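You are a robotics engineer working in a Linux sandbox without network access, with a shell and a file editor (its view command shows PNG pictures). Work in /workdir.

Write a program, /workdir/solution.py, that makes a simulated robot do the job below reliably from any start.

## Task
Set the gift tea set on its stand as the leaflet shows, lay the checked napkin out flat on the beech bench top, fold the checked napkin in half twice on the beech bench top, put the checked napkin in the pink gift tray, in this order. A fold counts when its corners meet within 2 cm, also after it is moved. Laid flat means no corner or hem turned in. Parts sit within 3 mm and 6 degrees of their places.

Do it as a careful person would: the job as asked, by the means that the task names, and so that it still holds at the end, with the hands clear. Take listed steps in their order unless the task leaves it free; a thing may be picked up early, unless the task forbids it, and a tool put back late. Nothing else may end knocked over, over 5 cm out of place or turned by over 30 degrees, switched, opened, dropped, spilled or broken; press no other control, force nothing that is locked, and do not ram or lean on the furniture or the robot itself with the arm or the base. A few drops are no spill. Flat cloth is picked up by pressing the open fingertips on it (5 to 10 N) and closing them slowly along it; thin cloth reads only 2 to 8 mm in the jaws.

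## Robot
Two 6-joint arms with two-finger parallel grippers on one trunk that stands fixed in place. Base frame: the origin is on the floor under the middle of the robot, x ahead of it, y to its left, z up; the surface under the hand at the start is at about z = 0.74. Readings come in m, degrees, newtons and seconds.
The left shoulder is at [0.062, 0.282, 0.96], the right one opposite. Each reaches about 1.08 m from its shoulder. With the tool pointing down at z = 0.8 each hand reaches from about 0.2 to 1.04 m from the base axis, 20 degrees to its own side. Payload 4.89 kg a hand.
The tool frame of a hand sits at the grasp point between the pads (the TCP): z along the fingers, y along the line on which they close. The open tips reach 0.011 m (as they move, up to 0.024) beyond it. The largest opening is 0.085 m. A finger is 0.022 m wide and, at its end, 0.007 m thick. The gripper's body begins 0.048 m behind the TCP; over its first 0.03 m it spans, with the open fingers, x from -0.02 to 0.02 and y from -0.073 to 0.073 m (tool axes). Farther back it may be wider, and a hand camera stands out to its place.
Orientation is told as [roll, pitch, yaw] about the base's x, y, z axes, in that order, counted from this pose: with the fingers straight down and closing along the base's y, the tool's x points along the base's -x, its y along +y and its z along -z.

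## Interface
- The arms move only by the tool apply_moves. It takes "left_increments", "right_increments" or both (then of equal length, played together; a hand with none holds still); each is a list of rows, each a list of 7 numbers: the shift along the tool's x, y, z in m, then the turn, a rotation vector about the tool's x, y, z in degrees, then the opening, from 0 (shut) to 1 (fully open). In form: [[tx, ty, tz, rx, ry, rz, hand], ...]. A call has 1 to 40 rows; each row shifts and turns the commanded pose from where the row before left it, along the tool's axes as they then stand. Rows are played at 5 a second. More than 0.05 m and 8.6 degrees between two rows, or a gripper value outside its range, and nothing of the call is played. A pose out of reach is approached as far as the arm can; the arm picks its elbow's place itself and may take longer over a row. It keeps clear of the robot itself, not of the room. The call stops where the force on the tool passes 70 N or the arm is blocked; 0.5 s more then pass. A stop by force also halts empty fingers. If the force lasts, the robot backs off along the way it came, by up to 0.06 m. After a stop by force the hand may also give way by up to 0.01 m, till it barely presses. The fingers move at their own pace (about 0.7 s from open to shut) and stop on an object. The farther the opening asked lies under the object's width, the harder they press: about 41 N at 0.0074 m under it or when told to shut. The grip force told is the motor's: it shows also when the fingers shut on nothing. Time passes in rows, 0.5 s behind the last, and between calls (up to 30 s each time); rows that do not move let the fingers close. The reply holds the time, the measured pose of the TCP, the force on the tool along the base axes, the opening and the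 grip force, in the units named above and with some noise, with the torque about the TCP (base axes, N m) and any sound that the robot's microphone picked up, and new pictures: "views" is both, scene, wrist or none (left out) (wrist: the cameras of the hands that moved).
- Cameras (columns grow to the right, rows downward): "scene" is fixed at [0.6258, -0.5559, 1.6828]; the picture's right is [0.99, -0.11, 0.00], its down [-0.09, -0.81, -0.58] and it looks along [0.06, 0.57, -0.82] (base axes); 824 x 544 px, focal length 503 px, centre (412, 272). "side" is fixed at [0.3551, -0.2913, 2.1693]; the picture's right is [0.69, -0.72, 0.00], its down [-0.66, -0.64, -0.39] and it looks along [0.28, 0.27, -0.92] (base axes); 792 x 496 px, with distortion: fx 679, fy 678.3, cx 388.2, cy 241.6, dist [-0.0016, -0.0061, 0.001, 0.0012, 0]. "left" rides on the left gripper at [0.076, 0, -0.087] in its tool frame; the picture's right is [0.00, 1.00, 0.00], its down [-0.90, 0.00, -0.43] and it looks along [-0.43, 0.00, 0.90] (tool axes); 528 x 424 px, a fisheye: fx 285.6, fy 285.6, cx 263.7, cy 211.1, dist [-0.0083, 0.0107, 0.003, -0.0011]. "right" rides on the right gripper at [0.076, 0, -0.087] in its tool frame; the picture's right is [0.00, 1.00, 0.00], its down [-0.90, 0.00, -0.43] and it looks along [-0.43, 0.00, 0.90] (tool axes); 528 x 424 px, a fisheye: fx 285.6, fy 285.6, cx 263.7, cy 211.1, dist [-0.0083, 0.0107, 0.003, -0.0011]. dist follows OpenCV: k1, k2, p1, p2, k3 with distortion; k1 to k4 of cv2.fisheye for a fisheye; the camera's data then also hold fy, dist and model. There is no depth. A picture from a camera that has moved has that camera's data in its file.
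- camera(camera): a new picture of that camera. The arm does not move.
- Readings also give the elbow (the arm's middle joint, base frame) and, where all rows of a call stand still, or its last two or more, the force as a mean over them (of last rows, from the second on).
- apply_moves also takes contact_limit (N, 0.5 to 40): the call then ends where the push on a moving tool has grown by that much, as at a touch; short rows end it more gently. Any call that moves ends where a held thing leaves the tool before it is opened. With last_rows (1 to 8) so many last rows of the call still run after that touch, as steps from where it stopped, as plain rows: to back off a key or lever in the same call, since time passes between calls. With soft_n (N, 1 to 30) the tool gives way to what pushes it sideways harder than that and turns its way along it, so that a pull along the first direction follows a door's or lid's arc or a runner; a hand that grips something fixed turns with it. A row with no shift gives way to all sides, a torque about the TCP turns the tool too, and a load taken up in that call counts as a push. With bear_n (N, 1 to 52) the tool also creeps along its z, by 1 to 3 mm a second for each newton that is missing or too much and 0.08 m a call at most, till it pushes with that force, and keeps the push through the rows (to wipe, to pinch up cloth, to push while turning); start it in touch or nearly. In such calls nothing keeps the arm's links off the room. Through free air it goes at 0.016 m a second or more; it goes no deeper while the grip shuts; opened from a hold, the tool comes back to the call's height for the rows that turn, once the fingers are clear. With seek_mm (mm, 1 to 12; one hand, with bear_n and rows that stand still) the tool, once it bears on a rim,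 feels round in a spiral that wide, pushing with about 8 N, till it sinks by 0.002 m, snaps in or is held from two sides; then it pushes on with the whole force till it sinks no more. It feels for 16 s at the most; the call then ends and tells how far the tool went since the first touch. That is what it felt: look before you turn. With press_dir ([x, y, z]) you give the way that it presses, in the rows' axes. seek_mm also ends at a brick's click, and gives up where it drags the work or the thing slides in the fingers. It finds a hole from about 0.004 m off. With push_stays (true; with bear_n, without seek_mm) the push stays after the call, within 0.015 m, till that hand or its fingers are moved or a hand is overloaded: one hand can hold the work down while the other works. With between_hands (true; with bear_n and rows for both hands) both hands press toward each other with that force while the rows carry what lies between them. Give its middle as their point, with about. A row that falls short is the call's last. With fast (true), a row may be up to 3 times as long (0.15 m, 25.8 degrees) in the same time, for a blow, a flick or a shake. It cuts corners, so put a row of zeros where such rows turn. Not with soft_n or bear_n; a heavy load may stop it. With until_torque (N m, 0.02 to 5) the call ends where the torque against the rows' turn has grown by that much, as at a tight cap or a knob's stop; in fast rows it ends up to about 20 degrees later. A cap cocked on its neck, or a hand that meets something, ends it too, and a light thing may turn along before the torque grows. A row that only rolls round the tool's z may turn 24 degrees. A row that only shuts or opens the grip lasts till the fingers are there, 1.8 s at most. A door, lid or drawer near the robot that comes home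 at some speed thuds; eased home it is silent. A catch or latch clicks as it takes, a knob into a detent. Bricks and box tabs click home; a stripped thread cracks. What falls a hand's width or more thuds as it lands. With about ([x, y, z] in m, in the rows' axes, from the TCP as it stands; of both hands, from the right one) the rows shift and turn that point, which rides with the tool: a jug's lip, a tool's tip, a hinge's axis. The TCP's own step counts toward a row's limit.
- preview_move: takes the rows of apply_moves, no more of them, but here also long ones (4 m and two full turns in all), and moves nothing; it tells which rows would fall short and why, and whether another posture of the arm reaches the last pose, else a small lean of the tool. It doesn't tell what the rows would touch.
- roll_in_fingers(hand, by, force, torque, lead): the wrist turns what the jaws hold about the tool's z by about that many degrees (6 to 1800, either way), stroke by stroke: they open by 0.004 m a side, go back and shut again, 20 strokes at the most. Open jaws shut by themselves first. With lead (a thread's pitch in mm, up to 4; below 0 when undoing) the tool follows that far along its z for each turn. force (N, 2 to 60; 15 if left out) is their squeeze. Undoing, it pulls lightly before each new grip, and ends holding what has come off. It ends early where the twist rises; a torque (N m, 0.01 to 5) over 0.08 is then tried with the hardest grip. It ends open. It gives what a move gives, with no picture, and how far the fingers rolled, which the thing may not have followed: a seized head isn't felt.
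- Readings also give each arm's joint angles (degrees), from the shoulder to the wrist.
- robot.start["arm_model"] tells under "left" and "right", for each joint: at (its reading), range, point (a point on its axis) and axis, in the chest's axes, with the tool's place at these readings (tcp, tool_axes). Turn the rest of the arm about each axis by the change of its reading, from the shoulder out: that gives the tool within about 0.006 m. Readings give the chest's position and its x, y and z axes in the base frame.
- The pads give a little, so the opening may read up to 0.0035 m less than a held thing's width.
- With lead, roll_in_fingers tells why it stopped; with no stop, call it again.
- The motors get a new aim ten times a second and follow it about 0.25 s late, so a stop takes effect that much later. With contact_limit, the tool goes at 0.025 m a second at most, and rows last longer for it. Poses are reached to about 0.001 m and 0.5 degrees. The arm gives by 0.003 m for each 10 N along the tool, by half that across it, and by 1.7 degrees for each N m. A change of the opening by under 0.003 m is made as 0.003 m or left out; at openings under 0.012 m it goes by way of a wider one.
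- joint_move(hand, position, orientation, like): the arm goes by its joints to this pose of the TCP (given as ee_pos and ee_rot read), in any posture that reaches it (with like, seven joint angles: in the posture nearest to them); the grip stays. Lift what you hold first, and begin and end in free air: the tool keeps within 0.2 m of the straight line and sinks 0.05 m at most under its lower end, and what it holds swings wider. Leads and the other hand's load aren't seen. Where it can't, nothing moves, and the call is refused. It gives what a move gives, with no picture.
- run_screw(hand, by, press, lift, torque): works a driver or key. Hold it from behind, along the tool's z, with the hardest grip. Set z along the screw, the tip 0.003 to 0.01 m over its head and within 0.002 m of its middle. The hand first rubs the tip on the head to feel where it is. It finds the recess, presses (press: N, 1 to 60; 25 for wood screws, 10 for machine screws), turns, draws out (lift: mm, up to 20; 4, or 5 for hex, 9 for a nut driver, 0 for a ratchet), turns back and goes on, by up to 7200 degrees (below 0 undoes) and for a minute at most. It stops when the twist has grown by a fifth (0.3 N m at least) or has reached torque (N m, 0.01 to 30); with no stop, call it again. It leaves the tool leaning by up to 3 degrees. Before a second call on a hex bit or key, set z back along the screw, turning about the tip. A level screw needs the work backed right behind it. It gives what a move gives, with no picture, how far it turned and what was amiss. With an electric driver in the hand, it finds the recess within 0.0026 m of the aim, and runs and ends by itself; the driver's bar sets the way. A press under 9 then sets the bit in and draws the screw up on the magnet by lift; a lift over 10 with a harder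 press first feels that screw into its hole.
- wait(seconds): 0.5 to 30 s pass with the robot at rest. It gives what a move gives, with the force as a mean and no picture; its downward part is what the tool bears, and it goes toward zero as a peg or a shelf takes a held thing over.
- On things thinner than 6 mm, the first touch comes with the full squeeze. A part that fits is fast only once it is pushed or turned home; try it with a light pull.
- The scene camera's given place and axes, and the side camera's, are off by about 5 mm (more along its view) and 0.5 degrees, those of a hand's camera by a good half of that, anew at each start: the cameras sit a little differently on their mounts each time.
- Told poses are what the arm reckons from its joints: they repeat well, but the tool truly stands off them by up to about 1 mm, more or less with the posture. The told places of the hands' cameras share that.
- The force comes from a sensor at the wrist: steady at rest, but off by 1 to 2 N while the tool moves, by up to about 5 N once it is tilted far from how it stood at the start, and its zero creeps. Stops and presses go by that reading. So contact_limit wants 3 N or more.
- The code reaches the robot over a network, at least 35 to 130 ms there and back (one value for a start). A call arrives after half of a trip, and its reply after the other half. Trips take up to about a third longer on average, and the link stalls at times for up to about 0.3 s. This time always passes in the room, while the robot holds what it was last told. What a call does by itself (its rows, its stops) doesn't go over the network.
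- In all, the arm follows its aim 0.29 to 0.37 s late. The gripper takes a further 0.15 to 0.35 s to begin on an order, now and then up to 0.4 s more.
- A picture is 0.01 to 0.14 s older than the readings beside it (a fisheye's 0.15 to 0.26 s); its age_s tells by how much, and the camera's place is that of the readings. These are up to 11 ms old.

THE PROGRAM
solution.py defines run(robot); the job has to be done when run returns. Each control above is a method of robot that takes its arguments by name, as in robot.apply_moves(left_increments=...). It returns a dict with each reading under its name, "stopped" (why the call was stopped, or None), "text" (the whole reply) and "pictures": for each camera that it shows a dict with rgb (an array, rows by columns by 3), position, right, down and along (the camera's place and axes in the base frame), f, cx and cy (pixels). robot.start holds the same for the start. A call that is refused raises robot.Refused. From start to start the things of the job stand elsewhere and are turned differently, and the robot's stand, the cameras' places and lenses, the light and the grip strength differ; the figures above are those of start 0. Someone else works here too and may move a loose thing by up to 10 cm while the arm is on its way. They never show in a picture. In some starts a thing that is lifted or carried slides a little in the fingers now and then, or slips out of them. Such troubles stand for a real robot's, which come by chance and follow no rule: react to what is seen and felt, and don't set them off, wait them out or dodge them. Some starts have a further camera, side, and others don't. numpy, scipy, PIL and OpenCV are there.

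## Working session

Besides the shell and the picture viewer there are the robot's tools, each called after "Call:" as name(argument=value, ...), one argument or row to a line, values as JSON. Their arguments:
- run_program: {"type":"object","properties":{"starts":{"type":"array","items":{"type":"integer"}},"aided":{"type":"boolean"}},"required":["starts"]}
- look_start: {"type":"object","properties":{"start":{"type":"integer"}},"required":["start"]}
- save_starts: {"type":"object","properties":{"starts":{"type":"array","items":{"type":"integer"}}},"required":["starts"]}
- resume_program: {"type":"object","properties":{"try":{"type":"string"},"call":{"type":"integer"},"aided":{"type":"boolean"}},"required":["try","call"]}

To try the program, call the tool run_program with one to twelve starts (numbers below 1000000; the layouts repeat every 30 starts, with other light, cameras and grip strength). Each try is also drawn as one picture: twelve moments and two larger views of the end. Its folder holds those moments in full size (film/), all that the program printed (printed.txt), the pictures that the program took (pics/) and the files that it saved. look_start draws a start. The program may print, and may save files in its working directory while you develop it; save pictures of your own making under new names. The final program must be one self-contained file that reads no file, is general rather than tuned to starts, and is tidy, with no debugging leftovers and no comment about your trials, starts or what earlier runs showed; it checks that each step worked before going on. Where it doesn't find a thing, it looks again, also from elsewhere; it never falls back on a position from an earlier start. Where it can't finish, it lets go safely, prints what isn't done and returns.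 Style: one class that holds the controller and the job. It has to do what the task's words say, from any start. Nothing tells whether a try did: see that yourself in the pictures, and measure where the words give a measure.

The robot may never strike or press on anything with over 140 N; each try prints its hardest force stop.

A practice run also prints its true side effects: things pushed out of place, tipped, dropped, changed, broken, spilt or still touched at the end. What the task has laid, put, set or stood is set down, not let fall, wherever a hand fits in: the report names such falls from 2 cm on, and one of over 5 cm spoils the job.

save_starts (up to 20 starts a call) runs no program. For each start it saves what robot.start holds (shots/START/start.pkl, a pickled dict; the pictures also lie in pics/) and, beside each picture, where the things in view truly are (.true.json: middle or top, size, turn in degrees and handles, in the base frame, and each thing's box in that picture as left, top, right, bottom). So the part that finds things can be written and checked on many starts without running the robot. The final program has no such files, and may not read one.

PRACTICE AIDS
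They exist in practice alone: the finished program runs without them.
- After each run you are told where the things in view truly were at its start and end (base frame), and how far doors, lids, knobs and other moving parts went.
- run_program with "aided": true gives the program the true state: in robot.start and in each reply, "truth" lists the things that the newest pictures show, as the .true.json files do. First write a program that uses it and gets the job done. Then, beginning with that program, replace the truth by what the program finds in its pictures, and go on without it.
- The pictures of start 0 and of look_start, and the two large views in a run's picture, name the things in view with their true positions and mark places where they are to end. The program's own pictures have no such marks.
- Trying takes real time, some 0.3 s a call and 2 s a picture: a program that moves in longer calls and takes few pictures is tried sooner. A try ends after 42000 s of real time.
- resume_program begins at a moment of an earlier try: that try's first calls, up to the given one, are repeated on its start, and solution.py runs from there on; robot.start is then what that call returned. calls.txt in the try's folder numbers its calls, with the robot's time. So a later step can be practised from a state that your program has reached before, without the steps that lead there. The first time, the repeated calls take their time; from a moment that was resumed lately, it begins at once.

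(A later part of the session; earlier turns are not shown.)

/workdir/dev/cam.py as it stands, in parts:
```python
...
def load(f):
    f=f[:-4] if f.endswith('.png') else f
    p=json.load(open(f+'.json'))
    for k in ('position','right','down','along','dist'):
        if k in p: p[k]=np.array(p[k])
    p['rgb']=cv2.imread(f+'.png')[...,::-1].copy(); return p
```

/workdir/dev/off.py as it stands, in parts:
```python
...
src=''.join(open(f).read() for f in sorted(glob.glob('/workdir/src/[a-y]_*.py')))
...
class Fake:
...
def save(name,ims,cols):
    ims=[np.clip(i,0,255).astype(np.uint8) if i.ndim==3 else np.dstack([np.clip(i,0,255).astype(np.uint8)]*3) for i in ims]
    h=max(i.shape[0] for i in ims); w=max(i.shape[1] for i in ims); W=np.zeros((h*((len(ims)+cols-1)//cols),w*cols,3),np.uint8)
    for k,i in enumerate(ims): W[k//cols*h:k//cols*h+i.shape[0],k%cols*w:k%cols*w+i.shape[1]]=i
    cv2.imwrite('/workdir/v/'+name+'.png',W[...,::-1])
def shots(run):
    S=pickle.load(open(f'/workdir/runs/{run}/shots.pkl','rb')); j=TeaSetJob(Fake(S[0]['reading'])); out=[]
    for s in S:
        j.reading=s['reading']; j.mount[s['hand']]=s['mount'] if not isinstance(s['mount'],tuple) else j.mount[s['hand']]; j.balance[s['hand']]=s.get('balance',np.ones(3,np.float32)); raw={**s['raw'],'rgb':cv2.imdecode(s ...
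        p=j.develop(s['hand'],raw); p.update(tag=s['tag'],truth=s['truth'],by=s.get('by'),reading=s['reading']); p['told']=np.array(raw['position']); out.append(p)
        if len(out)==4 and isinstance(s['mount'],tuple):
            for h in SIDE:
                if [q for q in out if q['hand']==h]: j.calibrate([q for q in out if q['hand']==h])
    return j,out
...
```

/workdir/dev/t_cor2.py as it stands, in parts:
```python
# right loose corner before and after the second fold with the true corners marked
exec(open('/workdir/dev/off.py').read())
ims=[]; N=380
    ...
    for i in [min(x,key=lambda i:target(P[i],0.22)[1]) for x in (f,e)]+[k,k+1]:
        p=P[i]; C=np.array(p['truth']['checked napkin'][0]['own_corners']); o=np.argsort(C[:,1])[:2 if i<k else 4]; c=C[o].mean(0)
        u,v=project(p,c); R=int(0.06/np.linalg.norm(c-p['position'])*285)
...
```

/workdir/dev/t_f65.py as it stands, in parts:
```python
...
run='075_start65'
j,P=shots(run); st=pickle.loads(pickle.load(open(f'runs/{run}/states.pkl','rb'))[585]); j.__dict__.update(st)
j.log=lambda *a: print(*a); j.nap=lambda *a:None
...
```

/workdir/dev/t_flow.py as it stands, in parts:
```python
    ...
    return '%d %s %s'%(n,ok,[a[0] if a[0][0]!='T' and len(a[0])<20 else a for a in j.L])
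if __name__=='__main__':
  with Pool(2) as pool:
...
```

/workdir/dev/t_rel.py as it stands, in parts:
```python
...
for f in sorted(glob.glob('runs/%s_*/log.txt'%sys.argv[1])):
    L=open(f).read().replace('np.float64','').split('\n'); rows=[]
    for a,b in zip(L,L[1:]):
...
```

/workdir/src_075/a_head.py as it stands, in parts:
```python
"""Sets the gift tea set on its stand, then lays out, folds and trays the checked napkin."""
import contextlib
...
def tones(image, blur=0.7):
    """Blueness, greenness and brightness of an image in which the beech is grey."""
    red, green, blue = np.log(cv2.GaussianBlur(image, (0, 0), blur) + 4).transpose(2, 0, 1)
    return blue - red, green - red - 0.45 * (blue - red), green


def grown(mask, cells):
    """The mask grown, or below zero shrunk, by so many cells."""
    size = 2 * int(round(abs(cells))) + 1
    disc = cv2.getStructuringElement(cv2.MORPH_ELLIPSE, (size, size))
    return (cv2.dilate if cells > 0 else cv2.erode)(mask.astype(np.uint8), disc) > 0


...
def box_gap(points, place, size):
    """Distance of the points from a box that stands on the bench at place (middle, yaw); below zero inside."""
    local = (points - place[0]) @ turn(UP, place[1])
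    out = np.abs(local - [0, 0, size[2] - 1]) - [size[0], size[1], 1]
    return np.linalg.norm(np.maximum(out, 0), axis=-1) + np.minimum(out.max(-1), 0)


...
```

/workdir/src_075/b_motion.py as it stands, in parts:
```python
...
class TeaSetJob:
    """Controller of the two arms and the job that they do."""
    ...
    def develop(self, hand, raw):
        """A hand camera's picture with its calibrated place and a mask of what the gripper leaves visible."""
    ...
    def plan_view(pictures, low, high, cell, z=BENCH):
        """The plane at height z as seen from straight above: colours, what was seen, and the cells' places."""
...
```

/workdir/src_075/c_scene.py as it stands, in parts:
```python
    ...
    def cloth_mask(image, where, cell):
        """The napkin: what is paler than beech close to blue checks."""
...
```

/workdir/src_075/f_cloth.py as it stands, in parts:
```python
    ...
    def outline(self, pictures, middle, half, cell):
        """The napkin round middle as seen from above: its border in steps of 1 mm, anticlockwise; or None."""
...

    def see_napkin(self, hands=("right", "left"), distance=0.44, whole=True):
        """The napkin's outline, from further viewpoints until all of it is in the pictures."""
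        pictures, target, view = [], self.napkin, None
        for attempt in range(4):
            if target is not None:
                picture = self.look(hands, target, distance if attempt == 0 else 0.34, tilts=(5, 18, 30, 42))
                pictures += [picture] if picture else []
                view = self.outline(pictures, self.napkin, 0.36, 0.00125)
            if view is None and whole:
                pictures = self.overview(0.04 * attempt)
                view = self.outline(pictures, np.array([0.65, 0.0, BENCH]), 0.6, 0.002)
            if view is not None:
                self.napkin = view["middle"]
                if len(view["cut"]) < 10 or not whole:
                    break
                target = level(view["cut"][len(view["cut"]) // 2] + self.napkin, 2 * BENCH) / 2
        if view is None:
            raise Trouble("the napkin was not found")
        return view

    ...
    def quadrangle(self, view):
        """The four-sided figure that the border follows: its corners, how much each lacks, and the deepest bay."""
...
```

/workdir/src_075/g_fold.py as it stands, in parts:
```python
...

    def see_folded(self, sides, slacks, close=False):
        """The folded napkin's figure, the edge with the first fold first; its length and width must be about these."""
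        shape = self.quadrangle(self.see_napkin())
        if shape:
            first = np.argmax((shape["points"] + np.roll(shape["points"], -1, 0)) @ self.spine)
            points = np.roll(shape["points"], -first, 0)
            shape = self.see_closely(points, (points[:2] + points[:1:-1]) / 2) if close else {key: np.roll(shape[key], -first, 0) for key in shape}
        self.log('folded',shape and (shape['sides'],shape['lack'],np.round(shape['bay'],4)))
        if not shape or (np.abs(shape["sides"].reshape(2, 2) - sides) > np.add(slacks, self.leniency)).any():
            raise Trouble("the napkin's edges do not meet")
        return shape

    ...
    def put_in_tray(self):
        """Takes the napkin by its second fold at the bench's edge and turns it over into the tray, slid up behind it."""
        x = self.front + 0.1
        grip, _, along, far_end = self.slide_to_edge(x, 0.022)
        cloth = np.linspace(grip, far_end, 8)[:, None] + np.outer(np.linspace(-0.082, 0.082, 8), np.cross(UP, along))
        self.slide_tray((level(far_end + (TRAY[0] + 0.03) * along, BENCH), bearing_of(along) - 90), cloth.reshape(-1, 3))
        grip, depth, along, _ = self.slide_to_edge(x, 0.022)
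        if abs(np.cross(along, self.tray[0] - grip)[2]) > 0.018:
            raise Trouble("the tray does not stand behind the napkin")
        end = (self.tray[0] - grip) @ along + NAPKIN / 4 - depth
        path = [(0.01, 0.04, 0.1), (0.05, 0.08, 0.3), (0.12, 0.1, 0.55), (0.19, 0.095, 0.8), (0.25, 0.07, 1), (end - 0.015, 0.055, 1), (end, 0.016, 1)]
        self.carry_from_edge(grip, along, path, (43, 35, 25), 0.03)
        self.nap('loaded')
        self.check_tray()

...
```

```bash
cd /workdir && cat > dev/t_intray.py <<'E'
exec(open('dev/off.py').read())
ims=[]
for run in sys.argv[1:]:
    j,P=shots(run); 
    S=pickle.load(open(f'runs/{run}/shots.pkl','rb')); ST=pickle.load(open(f'runs/{run}/states.pkl','rb'))
    for i,p in enumerate(P):
        if p['by'][:4]==['look','see_napkin','see_folded','check_tray']:
            j.__dict__.update({k:v for k,v in pickle.loads(ST[S[i]['call']]).items()})
            C=np.array(p['truth']['checked napkin'][0]['own_corners']); sp=max(np.linalg.norm(a-b) for a in C for b in C)
            c=j.tray[0]; cell=0.0008; im,seen,pl=j.plan_view([p],c-0.13,c+0.13,cell,BENCH+0.002); im=np.ascontiguousarray(im)
            v=j.outline([p],c,0.36,0.00125); sh=j.quadrangle(v)
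            px=lambda q:(int((q[1]-c[1]+0.13)/cell),int((q[0]-c[0]+0.13)/cell))
            for q in v['border'][::6]: cv2.circle(im,px(q),1,(0,255,0),-1)
            for q in C: cv2.circle(im,px(q),3,(255,255,0),1)
            cv2.putText(im,'%s %d sp%d'%(run[-2:],i,1000*sp),(3,14),0,0.5,(0,0,0),2)
            print(run,i,round(1000*sp),(1000*sh['sides']).round(),(1000*sh['lack']).round(),(1000*sh['bay'][0]).round(),round(v['area'],4))
            ims.append(im)
save('sc',ims[:12],4)
E
OMP_NUM_THREADS=1 python3 dev/t_intray.py 075_start65 075_start67 075_start72 074_start77 075_start60 075_start69 075_start75 075_start74 075_start73 075_start68 075_start62 075_start66 075_start76 074_start78 074_start85
```

```text
075_start65 72 38 [162. 157. 144. 144.] [ 7. 15.  2.  1.] 4.0 0.023
075_start65 114 47 [162. 164. 145. 141.] [ 1. 26.  3.  1.] 5.0 0.023
075_start67 43 13 [150. 148. 149. 150.] [3. 8. 2. 0.] 1.0 0.0225
075_start67 112 45 [140. 166. 158. 145.] [ 2.  4. 21.  1.] 2.0 0.023
075_start72 53 8 [153. 157. 163. 148.] [ 4. 11. 11.  1.] 12.0 0.0231
074_start77 166 49 [175. 167. 141. 142.] [ 7. 21.  5.  1.] 3.0 0.0237
074_start77 378 19 [147. 150. 153. 153.] [3. 7. 1. 7.] 3.0 0.0228
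074_start77 382 20 [150. 148. 152. 155.] [6. 2. 9. 3.] 3.0 0.0229
075_start60 36 37 [149. 150. 146. 145.] [2. 7. 2. 2.] 1.0 0.022
075_start60 101 20 [149. 152. 150. 152.] [2. 7. 3. 1.] 2.0 0.023
075_start69 77 20 [151. 153. 147. 142.] [ 9. 12.  4.  6.] 2.0 0.0218
075_start69 123 15 [151. 150. 149. 146.] [ 4. 10.  2.  1.] 1.0 0.0224
075_start75 39 14 [149. 148. 147. 146.] [2. 8. 2. 3.] 1.0 0.0219
075_start75 126 19 [153. 144. 146. 145.] [5. 9. 2. 1.] 2.0 0.0218
075_start74 59 17 [145. 150. 148. 147.] [ 3.  4. 11.  1.] 1.0 0.022
075_start74 104 16 [148. 147. 148. 148.] [4. 9. 3. 2.] 1.0 0.0219
075_start73 46 14 [147. 150. 149. 147.] [ 3. 10.  2.  2.] 1.0 0.0221
075_start73 100 16 [150. 149. 146. 145.] [ 3. 11.  2.  1.] 1.0 0.0221
075_start68 49 13 [151. 150. 148. 147.] [2. 9. 1. 3.] 1.0 0.0225
075_start68 140 13 [151. 146. 144. 146.] [4. 7. 1. 2.] 1.0 0.0218
075_start62 126 15 [149. 148. 148. 146.] [3. 7. 5. 1.] 1.0 0.0221
075_start66 159 17 [149. 149. 152. 149.] [2. 9. 1. 1.] 1.0 0.0226
075_start76 43 15 [149. 153. 147. 147.] [ 2. 10.  3.  3.] 1.0 0.0224
074_start78 130 22 [148. 150. 151. 148.] [3. 8. 2. 2.] 1.0 0.0223
074_start78 134 22 [148. 148. 150. 150.] [2. 4. 7. 2.] 1.0 0.0223
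074_start85 100 21 [145. 153. 152. 149.] [0. 5. 7. 4.] 1.0 0.0227
074_start85 104 21 [153. 152. 151. 144.] [5. 6. 5. 1.] 1.0 0.0227
```

View /workdir/v/sc.png

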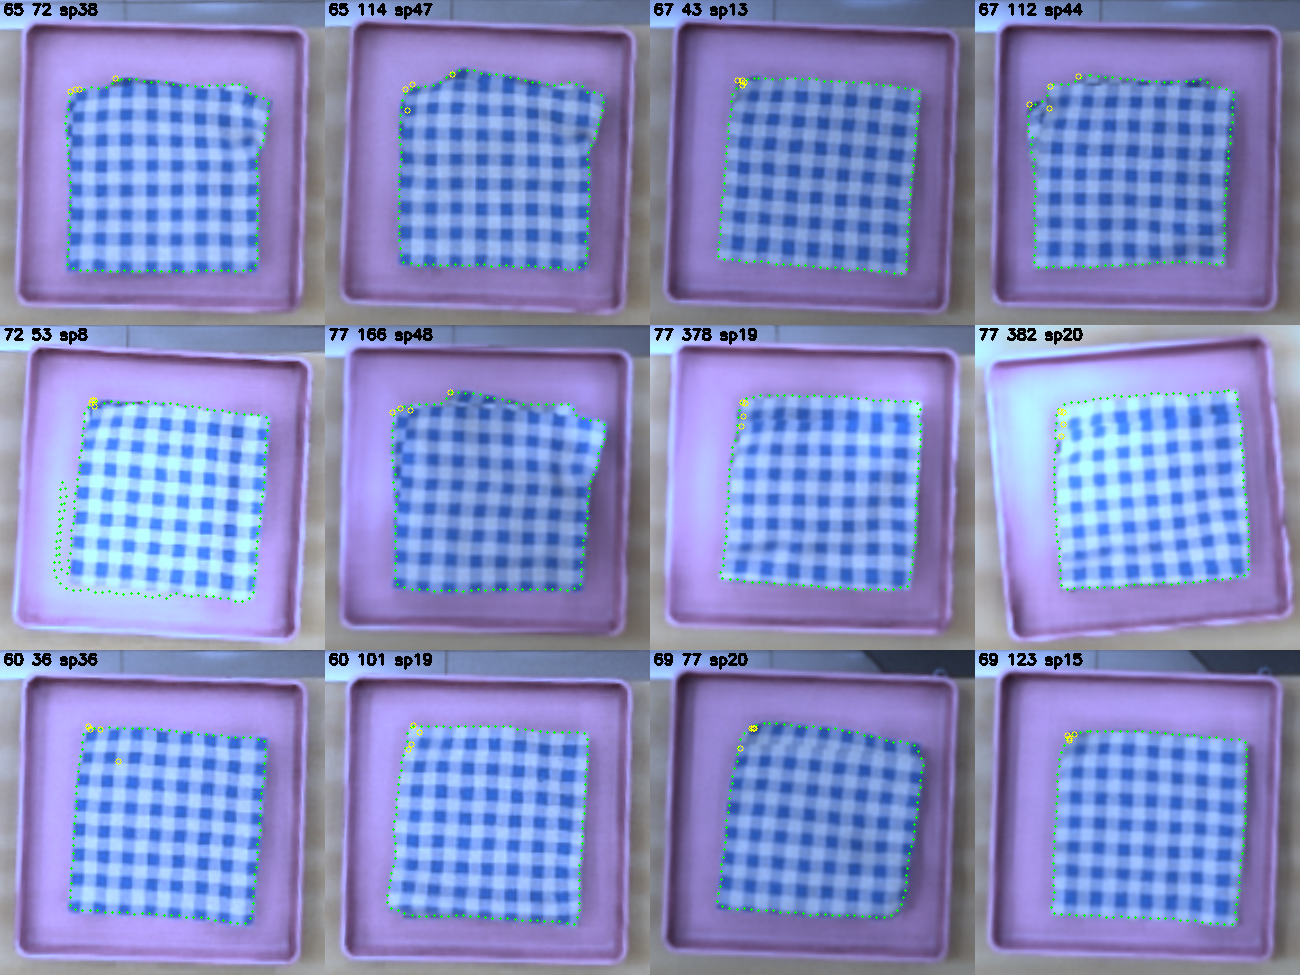

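```bash
cd /workdir && sed -n '/def tones/,/^$/p' src/a_head.py; cat src/c_scene.py
```

```text
def tones(image, blur=0.7):
    """Blueness, greenness and brightness of an image in which the beech is grey."""
    red, green, blue = np.log(cv2.GaussianBlur(image, (0, 0), blur) + 4).transpose(2, 0, 1)
    return blue - red, green - red - 0.45 * (blue - red), green


    # ------------------------------------------------------------------ the bench and what is on it

    def overview(self, shift=0.0):
        """Four pictures that cover the near part of the bench."""
        pictures = []
        for x, tilt in ((0.43, 0), (0.76, 20)):
            targets = {"left": np.array([x, 0.33 + shift, BENCH]), "right": np.array([x, -0.22 + shift, BENCH])}
            self.travel({hand: self.viewpoint(targets[hand], 0.42, 180, tilt) for hand in SIDE}, 1.0)
            pictures += [self.shoot(hand) for hand in SIDE]
        return pictures

    def balance_colours(self, pictures):
        """Scales each camera's colours so that the beech comes out grey."""
        for hand in SIDE:
            own = [picture for picture in pictures if picture["hand"] == hand]
            image, seen, _ = self.plan_view(own, (0.46, 0.2 * SIDE[hand] - 0.15), (0.85, 0.2 * SIDE[hand] + 0.4), 0.005)
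            ratios = np.log((image[seen] + 1) / (image[seen][:, 1:2] + 1))
            warm = ratios[:, 2] < np.median(ratios[:, 2]) + 0.1
            gains = np.exp(-np.median(ratios[warm], 0)).astype(np.float32)
            self.balance[hand] = self.balance[hand] * gains
            for picture in own:
                picture["rgb"] = picture["rgb"] * gains

    def survey(self):
        for shift in SHIFTS:
            pictures = self.overview(shift)
            self.balance_colours(pictures)
            for hand in SIDE:
                self.calibrate([picture for picture in pictures if picture["hand"] == hand])
            if self.read_bench(pictures):
                return pictures
        raise Trouble("the bench, the stand or the tray was not found")

    def read_bench(self, pictures):
        cell = 0.003
        image, seen, places = self.plan_view(pictures, (0.2, -0.7), (1.1, 0.8), cell)
        blue, green, _ = tones(image)
        xs, ys = places[:, 0, 0], places[0, :, 1]
        self.front = self.bench_edge(xs, np.where(seen, blue, 0.5)[:, (ys > -0.3) & (ys < 0.55)])
        self.right_edge = self.bench_edge(ys, np.where(seen, blue, 0.5)[(xs > self.front) & (xs < self.front + 0.45)].T)
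        on_bench = seen & (places[..., 0] > self.front) & (places[..., 1] > self.right_edge)
        cloth = self.cloth_mask(image, on_bench, cell)
        self.napkin = places[cloth].mean(0) if cloth.any() else None
        self.heap = np.insert(places[::4, ::4][cloth[::4, ::4]] + 0.005 * UP, 3, 0.012, axis=1)
        paper = on_bench & ~grown(cloth, 3) & (blue > 0.3) & (green > -0.12) & (places[..., 0] > self.front + 0.36)
        paper &= (places[..., 1] > self.right_edge + 0.2) & (places[..., 1] < self.right_edge + 1.1)
        for blob in blobs(grown(grown(paper, -2), 2), 0.01 / cell ** 2)[:1]:
            self.leaflet = self.foot_line(places[blob])
        self.tray = self.find_tray(pictures)
        self.stand = self.find_stand(pictures)
        self.board = self.find_board(pictures) if self.stand else None
        return None not in (self.tray, self.stand, self.board)

    @staticmethod
    def bench_edge(positions, blue):
        """The position in its first half at which a blueness map drops most steeply from the floor's tone to the beech's."""
        profile = np.clip(np.percentile(blue, 35, axis=1), -0.1, 0.6)
        drop = gaussian_filter1d((profile[:-6] - profile[6:]) * (profile[6:] < 0.15), 1.5)[:len(profile) // 2]
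        return positions[3 + drop.argmax()] + 0.009

    @staticmethod
    def foot_line(points):
        """Middle, backward direction and half length of the edge on which the leaflet stands."""
        hull = cv2.approxPolyDP(cv2.convexHull(points[:, :2].astype(np.float32)), 0.004, True)[:, 0]
        edges = [(level(a, BENCH), level(b, BENCH)) for a, b in zip(hull, np.roll(hull, -1, 0))]
        a, b = max(edges, key=lambda e: (e[0][1] - e[1][1]) - 0.7 * abs(e[0][0] - e[1][0]))
        length = np.linalg.norm(b - a)
        return (a + b) / 2, np.cross(UP, unit(b - a)), max(length / 2, 0.42 - length / 2)

    def find_tray(self, pictures):
        cell = 0.002
        image, seen, places = self.plan_view(pictures, (0.2, -0.7), (1.2, 0.3), cell, BENCH + TRAY[2])
        pink = grown(grown(seen & (tones(image)[1] < -0.11), 2), -2)
        for blob in blobs(pink, 0.004 / cell ** 2)[:2]:
            middle, yaw, sides = rectangle(places[blob])
            if np.abs(sides - 2 * TRAY[0]).max() < 0.025:
                ray = min((middle - picture["position"] for picture in pictures), key=np.linalg.norm)
                for axis, side in zip((heading(yaw), heading(yaw + 90)), sides):
                    middle += axis * np.clip(ray @ axis / 0.15, -1, 1) * (side / 2 - TRAY[0])
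                return middle, (yaw + 45) % 90 - 45
        return None

    @staticmethod
    def match(maps, pattern, places, reach_out, yaws):
        """Place (middle, yaw) and score of the best fit of pattern(x, y, yaw), one layer for each map."""
        cell = places[1, 0, 0] - places[0, 0, 0]
        n = int(reach_out / cell)
        x, y = np.mgrid[-n:n + 1, -n:n + 1] * cell
        best = (-np.inf, None)
        for yaw in yaws:
            c, s, _ = heading(yaw)
            layers = pattern(c * x + s * y, c * y - s * x, yaw)
            score = sum(cv2.filter2D(m.astype(np.float32), -1, layer.astype(np.float32), borderType=cv2.BORDER_CONSTANT)
                        for m, layer in zip(maps, layers))
            i = np.unravel_index(score.argmax(), score.shape)
            if score[i] > best[0]:
                best = (score[i], (level(places[i], BENCH), float(yaw)))
        return best

    def find_stand(self, pictures):
        """The stand is a pale sheet with five dark seats."""
        image, seen, places = self.plan_view(pictures, (self.front, -0.2), (self.front + 0.45, 0.75), 0.003, BENCH + STAND[2])
        blue, green, bright = tones(image, 1.2)
        dark = np.clip(cv2.morphologyEx(bright, cv2.MORPH_BLACKHAT, np.ones((17, 17))) / 0.5, 0, 1) * seen
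        pale = np.clip(blue / 0.25, 0, 1) * (blue < 0.9) * (green > -0.12) * seen

        def pattern(x, y, _):
            seat = np.any([np.hypot(x - u, y - v) < r - 0.002 for (u, v), r in zip(SEATS, SEAT_RADII)], 0)
            sheet = (np.abs(x) < STAND[0]) & (np.abs(y) < STAND[1])
            around = (np.abs(x) < STAND[0] + 0.012) & (np.abs(y) < STAND[1] + 0.012) & ~sheet
            return seat / seat.sum() - (sheet & ~seat) / (sheet & ~seat).sum(), 0.5 * (sheet / sheet.sum() - around / around.sum())

        score, place = self.match((dark, pale), pattern, places, 0.135, np.arange(0, 360, 3))
        self.scores = [score]
        return place if score > 0.45 else None

    def find_board(self, pictures):
        """The board has the bench's colour, so it is found by the shade outside its four edges."""
        rises = 0
        for picture in pictures:
            image, seen, places = self.plan_view([picture], (self.front + 0.1, -0.1), (self.front + 0.5, 0.7), 0.002, BENCH + BOARD[2])
            blue, green, bright = tones(image, 0.6)
            wood = grown(seen, -3) & grown((blue < 0.3) & (np.abs(green) < 0.1), -2) & (box_gap(places, self.stand, STAND) > 0.008)
            slopes = [cv2.blur(slope * wood, size) for slope, size in zip(np.gradient(bright), ((5, 1), (1, 5)))]
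            rises = np.maximum(rises, [np.clip((sign * slope - 0.015) / 0.06, 0, 1) for slope in slopes for sign in (1, -1)])

        def pattern(x, y, _):
            def edge(across, along, length):
                weight = (np.exp(-(across / 0.0025) ** 2) - 0.25 * np.exp(-((across - 0.01) / 0.005) ** 2)) * (np.abs(along) < length)
                return weight / weight[weight > 0].sum()
            return [edge(BOARD[1] - sign * y, x, BOARD[0]) for sign in (1, -1)] + [edge(BOARD[0] + sign * x, y, BOARD[1]) for sign in (1, -1)]

        score, place = self.match(rises, pattern, places, 0.14, np.arange(66, 115, 1.5))
        self.scores.append(score)
        return place if score > 0.6 else None

    @staticmethod
    def cloth_mask(image, where, cell):
        """The napkin: what is paler than beech close to blue checks."""
        blue, green, _ = tones(image, 0.7)
        bluer = cv2.morphologyEx(blue, cv2.MORPH_TOPHAT, np.ones((2 * int(0.008 / cell) + 1,) * 2))
        checks = grown(where & (blue > 0.68) & (bluer > 0.15) & (green > -0.15), 0.013 / cell)
        mask = where & checks & (blue > 0.27) & (green > -0.15)
        found = blobs(grown(grown(mask, 1), -1), 0.0012 / cell ** 2)
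        if not found:
            return np.zeros_like(where)
        outlines, _ = cv2.findContours(found[0].astype(np.uint8), cv2.RETR_EXTERNAL, cv2.CHAIN_APPROX_NONE)
        return cv2.fillPoly(np.zeros(mask.shape, np.uint8), outlines, 1) > 0
```

```bash
cd /workdir && cat > dev/t_pink.py <<'E'
exec(open('dev/off.py').read())
import os
D=[]
for run in sorted(glob.glob('runs/07[345]_start*')):
    run=run[5:]
    if not os.path.exists(f'runs/{run}/shots.pkl'): continue
    S=pickle.load(open(f'runs/{run}/shots.pkl','rb')); ST=pickle.load(open(f'runs/{run}/states.pkl','rb'))
    j=TeaSetJob(Fake(S[0]['reading']))
    for i,s in enumerate(S):
        if s['by'][:4]==['look','see_napkin','see_folded','check_tray']:
            j.__dict__.update(pickle.loads(ST[s['call']])); j.reading=s['reading']; p=j.develop(s['hand'],{**s['raw'],'rgb':cv2.imdecode(s['raw']['rgb'],1)})
            D.append((run,i,p,j.tray,j.front,j.right_edge,s['truth']))
pickle.dump(D,open('dev/intray.pkl','wb'))
for run,i,p,tray,F,R,T in D:
    j.front,j.right_edge=F,R; c=tray[0]; cell=0.00125; im,seen,pl=j.plan_view([p],c-0.2,c+0.2,cell,BENCH+0.002); m=j.cloth_mask(im,seen&(pl[...,0]>F),cell)
    b,g,_=tones(im); t=(box_gap(pl+UP*0,tray,(0.098,0.098,1))<=0)&~grown(m,4); n=grown(m,-6)
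    print(run,i,'cloth green',np.percentile(g[n],(1,10,50)).round(2),'tray green',np.percentile(g[t],(50,90,99)).round(2),'cloth blue',np.percentile(b[n],(1,50,90)).round(2),'tray blue',np.percentile(b[t],(1,50,99)).round(2))
E
OMP_NUM_THREADS=1 python3 dev/t_pink.py; grep -n -A8 "def box_gap" src/*.py
```

```text
073_start32 38 cloth green [-0.06 -0.06 -0.05] tray green [-0.27 -0.26 -0.25] cloth blue [0.47 0.65 1.06] tray blue [0.27 0.31 0.34]
073_start36 64 cloth green [-0.06 -0.05 -0.04] tray green [-0.27 -0.26 -0.25] cloth blue [0.46 0.64 1.06] tray blue [0.27 0.31 0.33]
073_start38 103 cloth green [-0.05 -0.05 -0.04] tray green [-0.26 -0.25 -0.24] cloth blue [0.45 0.65 1.12] tray blue [0.25 0.3  0.32]
073_start39 51 cloth green [-0.06 -0.05 -0.04] tray green [-0.26 -0.25 -0.24] cloth blue [0.47 0.66 1.13] tray blue [0.28 0.33 0.35]
073_start42 86 cloth green [-0.06 -0.05 -0.04] tray green [-0.27 -0.26 -0.25] cloth blue [0.44 0.63 1.12] tray blue [0.25 0.3  0.34]
073_start46 36 cloth green [-0.06 -0.05 -0.04] tray green [-0.27 -0.26 -0.25] cloth blue [0.45 0.62 1.  ] tray blue [0.22 0.28 0.32]
073_start52 39 cloth green [-0.06 -0.05 -0.04] tray green [-0.27 -0.26 -0.25] cloth blue [0.49 0.67 1.13] tray blue [0.29 0.33 0.36]
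073_start53 40 cloth green [-0.05 -0.05 -0.04] tray green [-0.26 -0.23 -0.17] cloth blue [0.45 0.64 1.14] tray blue [0.26 0.31 0.47]
073_start57 49 cloth green [-0.06 -0.05 -0.05] tray green [-0.27 -0.27 -0.26] cloth blue [0.48 0.66 1.07] tray blue [0.28 0.32 0.34]
073_start58 37 cloth green [-0.06 -0.05 -0.04] tray green [-0.23 -0.2  -0.19] cloth blue [0.5  0.64 1.07] tray blue [0.28 0.37 0.46]
074_start61 125 cloth green [-0.05 -0.04 -0.04] tray green [-0.25 -0.24 -0.23] cloth blue [0.44 0.63 1.02] tray blue [0.23 0.29 0.34]
074_start61 129 cloth green [-0.05 -0.05 -0.04] tray green [-0.25 -0.24 -0.23] cloth blue [0.43 0.62 1.01] tray blue [0.22 0.29 0.33]
074_start63 163 cloth green [-0.06 -0.05 -0.04] tray green [-0.27 -0.26 -0.25] cloth blue [0.5  0.67 1.06] tray blue [0.28 0.34 0.36]
074_start63 167 cloth green [-0.06 -0.05 -0.04] tray green [-0.27 -0.26 -0.25] cloth blue [0.5  0.67 1.06] tray blue [0.28 0.34 0.36]
074_start64 184 cloth green [-0.05 -0.05 -0.04] tray green [-0.26 -0.25 -0.25] cloth blue [0.47 0.64 1.04] tray blue [0.26 0.31 0.33]
074_start64 188 cloth green [-0.06 -0.05 -0.04] tray green [-0.26 -0.26 -0.25] cloth blue [0.46 0.64 1.04] tray blue [0.25 0.3  0.32]
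074_start71 224 cloth green [-0.06 -0.05 -0.04] tray green [-0.25 -0.19 -0.16] cloth blue [0.46 0.61 0.97] tray blue [0.23 0.29 0.47]
074_start71 228 cloth green [-0.06 -0.05 -0.04] tray green [-0.25 -0.21 -0.19] cloth blue [0.45 0.6  0.98] tray blue [0.23 0.29 0.41]
074_start77 166 cloth green [-0.05 -0.05 -0.04] tray green [-0.26 -0.25 -0.22] cloth blue [0.43 0.63 1.05] tray blue [0.24 0.3  0.43]
074_start77 378 cloth green [-0.05 -0.05 -0.04] tray green [-0.26 -0.22 -0.18] cloth blue [0.45 0.66 1.13] tray blue [0.24 0.3  0.5 ]
074_start77 382 cloth green [-0.05 -0.05 -0.04] tray green [-0.23 -0.09 -0.06] cloth blue [0.46 0.68 1.13] tray blue [0.25 0.37 0.73]
074_start78 130 cloth green [-0.06 -0.05 -0.04] tray green [-0.26 -0.26 -0.25] cloth blue [0.48 0.69 1.19] tray blue [0.28 0.33 0.34]
074_start78 134 cloth green [-0.05 -0.05 -0.04] tray green [-0.26 -0.26 -0.25] cloth blue [0.48 0.69 1.19] tray blue [0.28 0.33 0.34]
074_start85 100 cloth green [-0.05 -0.05 -0.04] tray green [-0.26 -0.26 -0.25] cloth blue [0.48 0.68 1.18] tray blue [0.23 0.34 0.39]
074_start85 104 cloth green [-0.05 -0.05 -0.04] tray green [-0.26 -0.26 -0.25] cloth blue [0.47 0.67 1.16] tray blue [0.24 0.33 0.38]
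074_start86 110 cloth green [-0.05 -0.05 -0.04] tray green [-0.26 -0.25 -0.22] cloth blue [0.48 0.67 1.11] tray blue [0.25 0.32 0.4 ]
074_start86 114 cloth green [-0.05 -0.05 -0.04] tray green [-0.26 -0.24 -0.21] cloth blue [0.49 0.67 1.1 ] tray blue [0.28 0.33 0.42]
074_start89 108 cloth green [-0.05 -0.05 -0.04] tray green [-0.27 -0.26 -0.25] cloth blue [0.46 0.65 1.13] tray blue [0.26 0.32 0.35]
074_start89 112 cloth green [-0.06 -0.05 -0.04] tray green [-0.26 -0.26 -0.25] cloth blue [0.45 0.64 1.13] tray blue [0.27 0.32 0.35]
075_start60 36 cloth green [-0.05 -0.05 -0.04] tray green [-0.25 -0.24 -0.23] cloth blue [0.46 0.63 1.07] tray blue [0.25 0.32 0.36]
075_start60 101 cloth green [-0.05 -0.05 -0.04] tray green [-0.26 -0.24 -0.23] cloth blue [0.46 0.65 1.14] tray blue [0.24 0.3  0.35]
075_start62 126 cloth green [-0.06 -0.05 -0.04] tray green [-0.26 -0.25 -0.24] cloth blue [0.45 0.64 1.11] tray blue [0.26 0.32 0.35]
075_start65 72 cloth green [-0.05 -0.04 -0.03] tray green [-0.25 -0.24 -0.23] cloth blue [0.42 0.59 1.03] tray blue [0.24 0.28 0.31]
075_start65 114 cloth green [-0.05 -0.04 -0.03] tray green [-0.25 -0.24 -0.23] cloth blue [0.41 0.59 1.04] tray blue [0.23 0.27 0.31]
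075_start66 159 cloth green [-0.05 -0.05 -0.04] tray green [-0.26 -0.25 -0.25] cloth blue [0.46 0.66 1.17] tray blue [0.27 0.32 0.34]
075_start67 43 cloth green [-0.05 -0.05 -0.04] tray green [-0.26 -0.26 -0.25] cloth blue [0.46 0.67 1.16] tray blue [0.26 0.32 0.34]
075_start67 112 cloth green [-0.06 -0.05 -0.04] tray green [-0.27 -0.26 -0.25] cloth blue [0.46 0.66 1.12] tray blue [0.27 0.31 0.35]
075_start68 49 cloth green [-0.05 -0.05 -0.04] tray green [-0.25 -0.22 -0.2 ] cloth blue [0.45 0.64 1.13] tray blue [0.24 0.33 0.41]
075_start68 140 cloth green [-0.06 -0.05 -0.04] tray green [-0.25 -0.22 -0.21] cloth blue [0.44 0.62 1.07] tray blue [0.25 0.32 0.41]
075_start69 77 cloth green [-0.05 -0.04 -0.04] tray green [-0.26 -0.25 -0.25] cloth blue [0.48 0.65 1.07] tray blue [0.28 0.32 0.34]
075_start69 123 cloth green [-0.05 -0.04 -0.04] tray green [-0.26 -0.25 -0.25] cloth blue [0.48 0.68 1.15] tray blue [0.29 0.33 0.34]
075_start72 53 cloth green [-0.06 -0.05 -0.03] tray green [-0.24 -0.16 -0.14] cloth blue [0.51 0.65 1.11] tray blue [0.24 0.33 0.55]
075_start73 46 cloth green [-0.06 -0.05 -0.04] tray green [-0.26 -0.25 -0.25] cloth blue [0.47 0.65 1.11] tray blue [0.27 0.32 0.34]
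075_start73 100 cloth green [-0.06 -0.05 -0.04] tray green [-0.26 -0.25 -0.25] cloth blue [0.46 0.65 1.14] tray blue [0.27 0.32 0.34]
075_start74 59 cloth green [-0.06 -0.05 -0.05] tray green [-0.26 -0.24 -0.22] cloth blue [0.47 0.64 1.07] tray blue [0.26 0.33 0.41]
075_start74 104 cloth green [-0.06 -0.05 -0.05] tray green [-0.27 -0.25 -0.25] cloth blue [0.46 0.63 1.04] tray blue [0.27 0.32 0.35]
075_start75 39 cloth green [-0.05 -0.04 -0.03] tray green [-0.27 -0.26 -0.25] cloth blue [0.46 0.64 1.11] tray blue [0.25 0.31 0.35]
075_start75 126 cloth green [-0.05 -0.04 -0.04] tray green [-0.26 -0.25 -0.25] cloth blue [0.45 0.63 1.07] tray blue [0.25 0.32 0.34]
075_start76 43 cloth green [-0.06 -0.05 -0.04] tray green [-0.26 -0.25 -0.25] cloth blue [0.45 0.64 1.05] tray blue [0.26 0.31 0.34]
src/a_head.py:115:def box_gap(points, place, size):
src/a_head.py-116-    """Distance of the points from a box that stands on the bench at place (middle, yaw); below zero inside."""
src/a_head.py-117-    local = (points - place[0]) @ turn(UP, place[1])
src/a_head.py-118-    out = np.abs(local - [0, 0, size[2] - 1]) - [size[0], size[1], 1]
src/a_head.py-119-    return np.linalg.norm(np.maximum(out, 0), axis=-1) + np.minimum(out.max(-1), 0)
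src/a_head.py-120-
src/a_head.py-121-
src/a_head.py-122-def arm(hand, p, axes):
src/a_head.py-123-    """Joint angles and link segments of the arm that holds its tool there; None out of reach."""
```

```bash
cd /workdir && cat > dev/t_thr.py <<'E'
exec(open('dev/off.py').read())
import os
from multiprocessing import Pool
G2={}; exec(compile(src.replace("(blue > 0.27) & (green > -0.15)","(blue > 0.27) & (green > -0.11)"),'all2','exec'),G2)
def f(run):
    S=pickle.load(open(f'runs/{run}/shots.pkl','rb')); ST=pickle.load(open(f'runs/{run}/states.pkl','rb')); j=TeaSetJob(Fake(S[0]['reading'])); out=[]; n=0
    for i,s in enumerate(S):
        tray=s['by'][:4]==['look','see_napkin','see_folded','check_tray']
        if tray or (s['by'][:2]==['look','see_napkin'] and i%5==0):
            j.__dict__.update(pickle.loads(ST[s['call']])); j.reading=s['reading']; p=j.develop(s['hand'],{**s['raw'],'rgb':cv2.imdecode(s['raw']['rgb'],1)})
            c=j.napkin; cell=0.00125; im,seen,pl=j.plan_view([p],c-0.25,c+0.25,cell,BENCH+0.002); w=seen&(pl[...,0]>j.front)&(pl[...,1]>j.right_edge)
            a,b=j.cloth_mask(im,w,cell),G2['TeaSetJob'].cloth_mask(im,w,cell); n+=1
            if abs(a.sum()-b.sum())>0.004*a.sum(): out.append((i,'T' if tray else '',round(b.sum()/a.sum(),3)))
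    return run,n,out
if __name__=='__main__':
    with Pool(2) as pool:
        for r in pool.imap(f,[r[5:] for r in sorted(glob.glob('runs/07[45]_start*'))]): print(*r)
E
OMP_NUM_THREADS=1 python3 dev/t_thr.py | sed 's/np.float64//g'
```

```text
074_start61 6 [(125, 'T', (0.97)), (129, 'T', (0.971))]
074_start63 9 [(163, 'T', (0.97)), (167, 'T', (0.971))]
074_start64 11 [(184, 'T', (0.97)), (188, 'T', (0.971))]
074_start70 0 []
074_start71 12 [(224, 'T', (0.965)), (228, 'T', (0.969))]
074_start77 29 [(166, 'T', (0.973)), (378, 'T', (0.974)), (382, 'T', (0.972))]
074_start78 8 [(130, 'T', (0.973)), (134, 'T', (0.972))]
074_start79 0 []
074_start80 0 []
074_start85 6 [(100, 'T', (0.974)), (104, 'T', (0.976))]
074_start86 7 [(110, 'T', (0.973)), (114, 'T', (0.973))]
074_start89 4 [(108, 'T', (0.974)), (112, 'T', (0.975))]
075_start60 15 [(36, 'T', (0.972)), (101, 'T', (0.973))]
075_start62 12 [(126, 'T', (0.974))]
075_start65 9 [(72, 'T', (0.974)), (114, 'T', (0.974)), (115, '', (0.973)), (125, '', (0.974)), (130, '', (0.974))]
075_start66 8 [(159, 'T', (0.974))]
075_start67 10 [(43, 'T', (0.974)), (45, '', (0.973)), (112, 'T', (0.974))]
075_start68 13 [(49, 'T', (0.975)), (140, 'T', (0.971))]
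075_start69 6 [(77, 'T', (0.974)), (123, 'T', (0.974))]
075_start72 7 [(53, 'T', (0.944)), (55, '', (0.928))]
075_start73 12 [(46, 'T', (0.973)), (100, 'T', (0.973))]
075_start74 9 [(59, 'T', (0.969)), (104, 'T', (0.973))]
075_start75 12 [(39, 'T', (0.974)), (126, 'T', (0.972))]
075_start76 9 [(43, 'T', (0.972)), (45, '', (0.972))]
```

```bash
cd /workdir && cat > dev/t_reg.py <<'E'
import io,contextlib,sys
sys.argv=['x','075']
with contextlib.redirect_stdout(io.StringIO()): exec(open('dev/t_aim.py').read())
for h in R:
    X=np.array([r[1] for r in R[h] if r[1]]); ok=(np.abs(X[:,9,:2]).max(1)<25); X=X[ok]
    for k,n in ((0,'a'),(1,'s')):
        A=np.c_[X[:,0,k],np.ones(len(X))]; c=np.linalg.lstsq(A,X[:,9,k],rcond=None)[0]; print(h,n,len(X),'err = %.2f*seen + %.1f'%tuple(c),'sd %.1f -> %.1f'%(X[:,9,k].std(),(X[:,9,k]-A@c).std()),'mean %.1f'%X[:,9,k].mean())
    A=np.c_[X[:,1,2],np.ones(len(X))]; print(' vs bottom z',np.linalg.lstsq(A,X[:,9,0],rcond=None)[0], [(int(a),int(b),int(c)) for a,b,c in sorted(zip(X[:,1,2],X[:,9,0],X[:,9,1]))])
E
python3 dev/t_reg.py
```

```text
left a 20 err = -1.09*seen + -6.6 sd 9.0 -> 8.0 mean -5.5
left s 20 err = -0.23*seen + -2.4 sd 5.2 -> 5.2 mean -2.5
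 vs bottom z [-0.5 -3.3] [(1, -15, -8), (1, -13, -4), (1, -10, -8), (1, -7, 1), (1, -7, -4), (1, -4, -5), (1, -2, 5), (1, -1, 1), (1, 0, 1), (2, 0, 6), (3, 0, -3), (4, -8, -3), (4, -4, 0), (4, 18, -6), (6, 1, 2), (8, 3, -2), (9, -21, -10), (9, -3, 0), (11, -22, -13), (19, -11, 2)]
right a 21 err = -0.57*seen + -0.0 sd 5.6 -> 5.0 mean 1.9
right s 21 err = 0.28*seen + -0.4 sd 3.9 -> 3.7 mean -1.5
 vs bottom z [0.2 0.8] [(1, 0, 0), (1, 0, 3), (1, 1, -1), (1, 2, 7), (1, 3, -2), (1, 6, -2), (1, 8, 0), (2, -8, -7), (2, 0, 0), (4, -2, -6), (4, 0, -1), (5, 1, -5), (6, -3, 0), (7, 5, 0), (8, 1, -1), (8, 8, -6), (9, -11, 2), (10, 8, 0), (13, 3, 2), (13, 13, 0), (16, 0, -9)]
```

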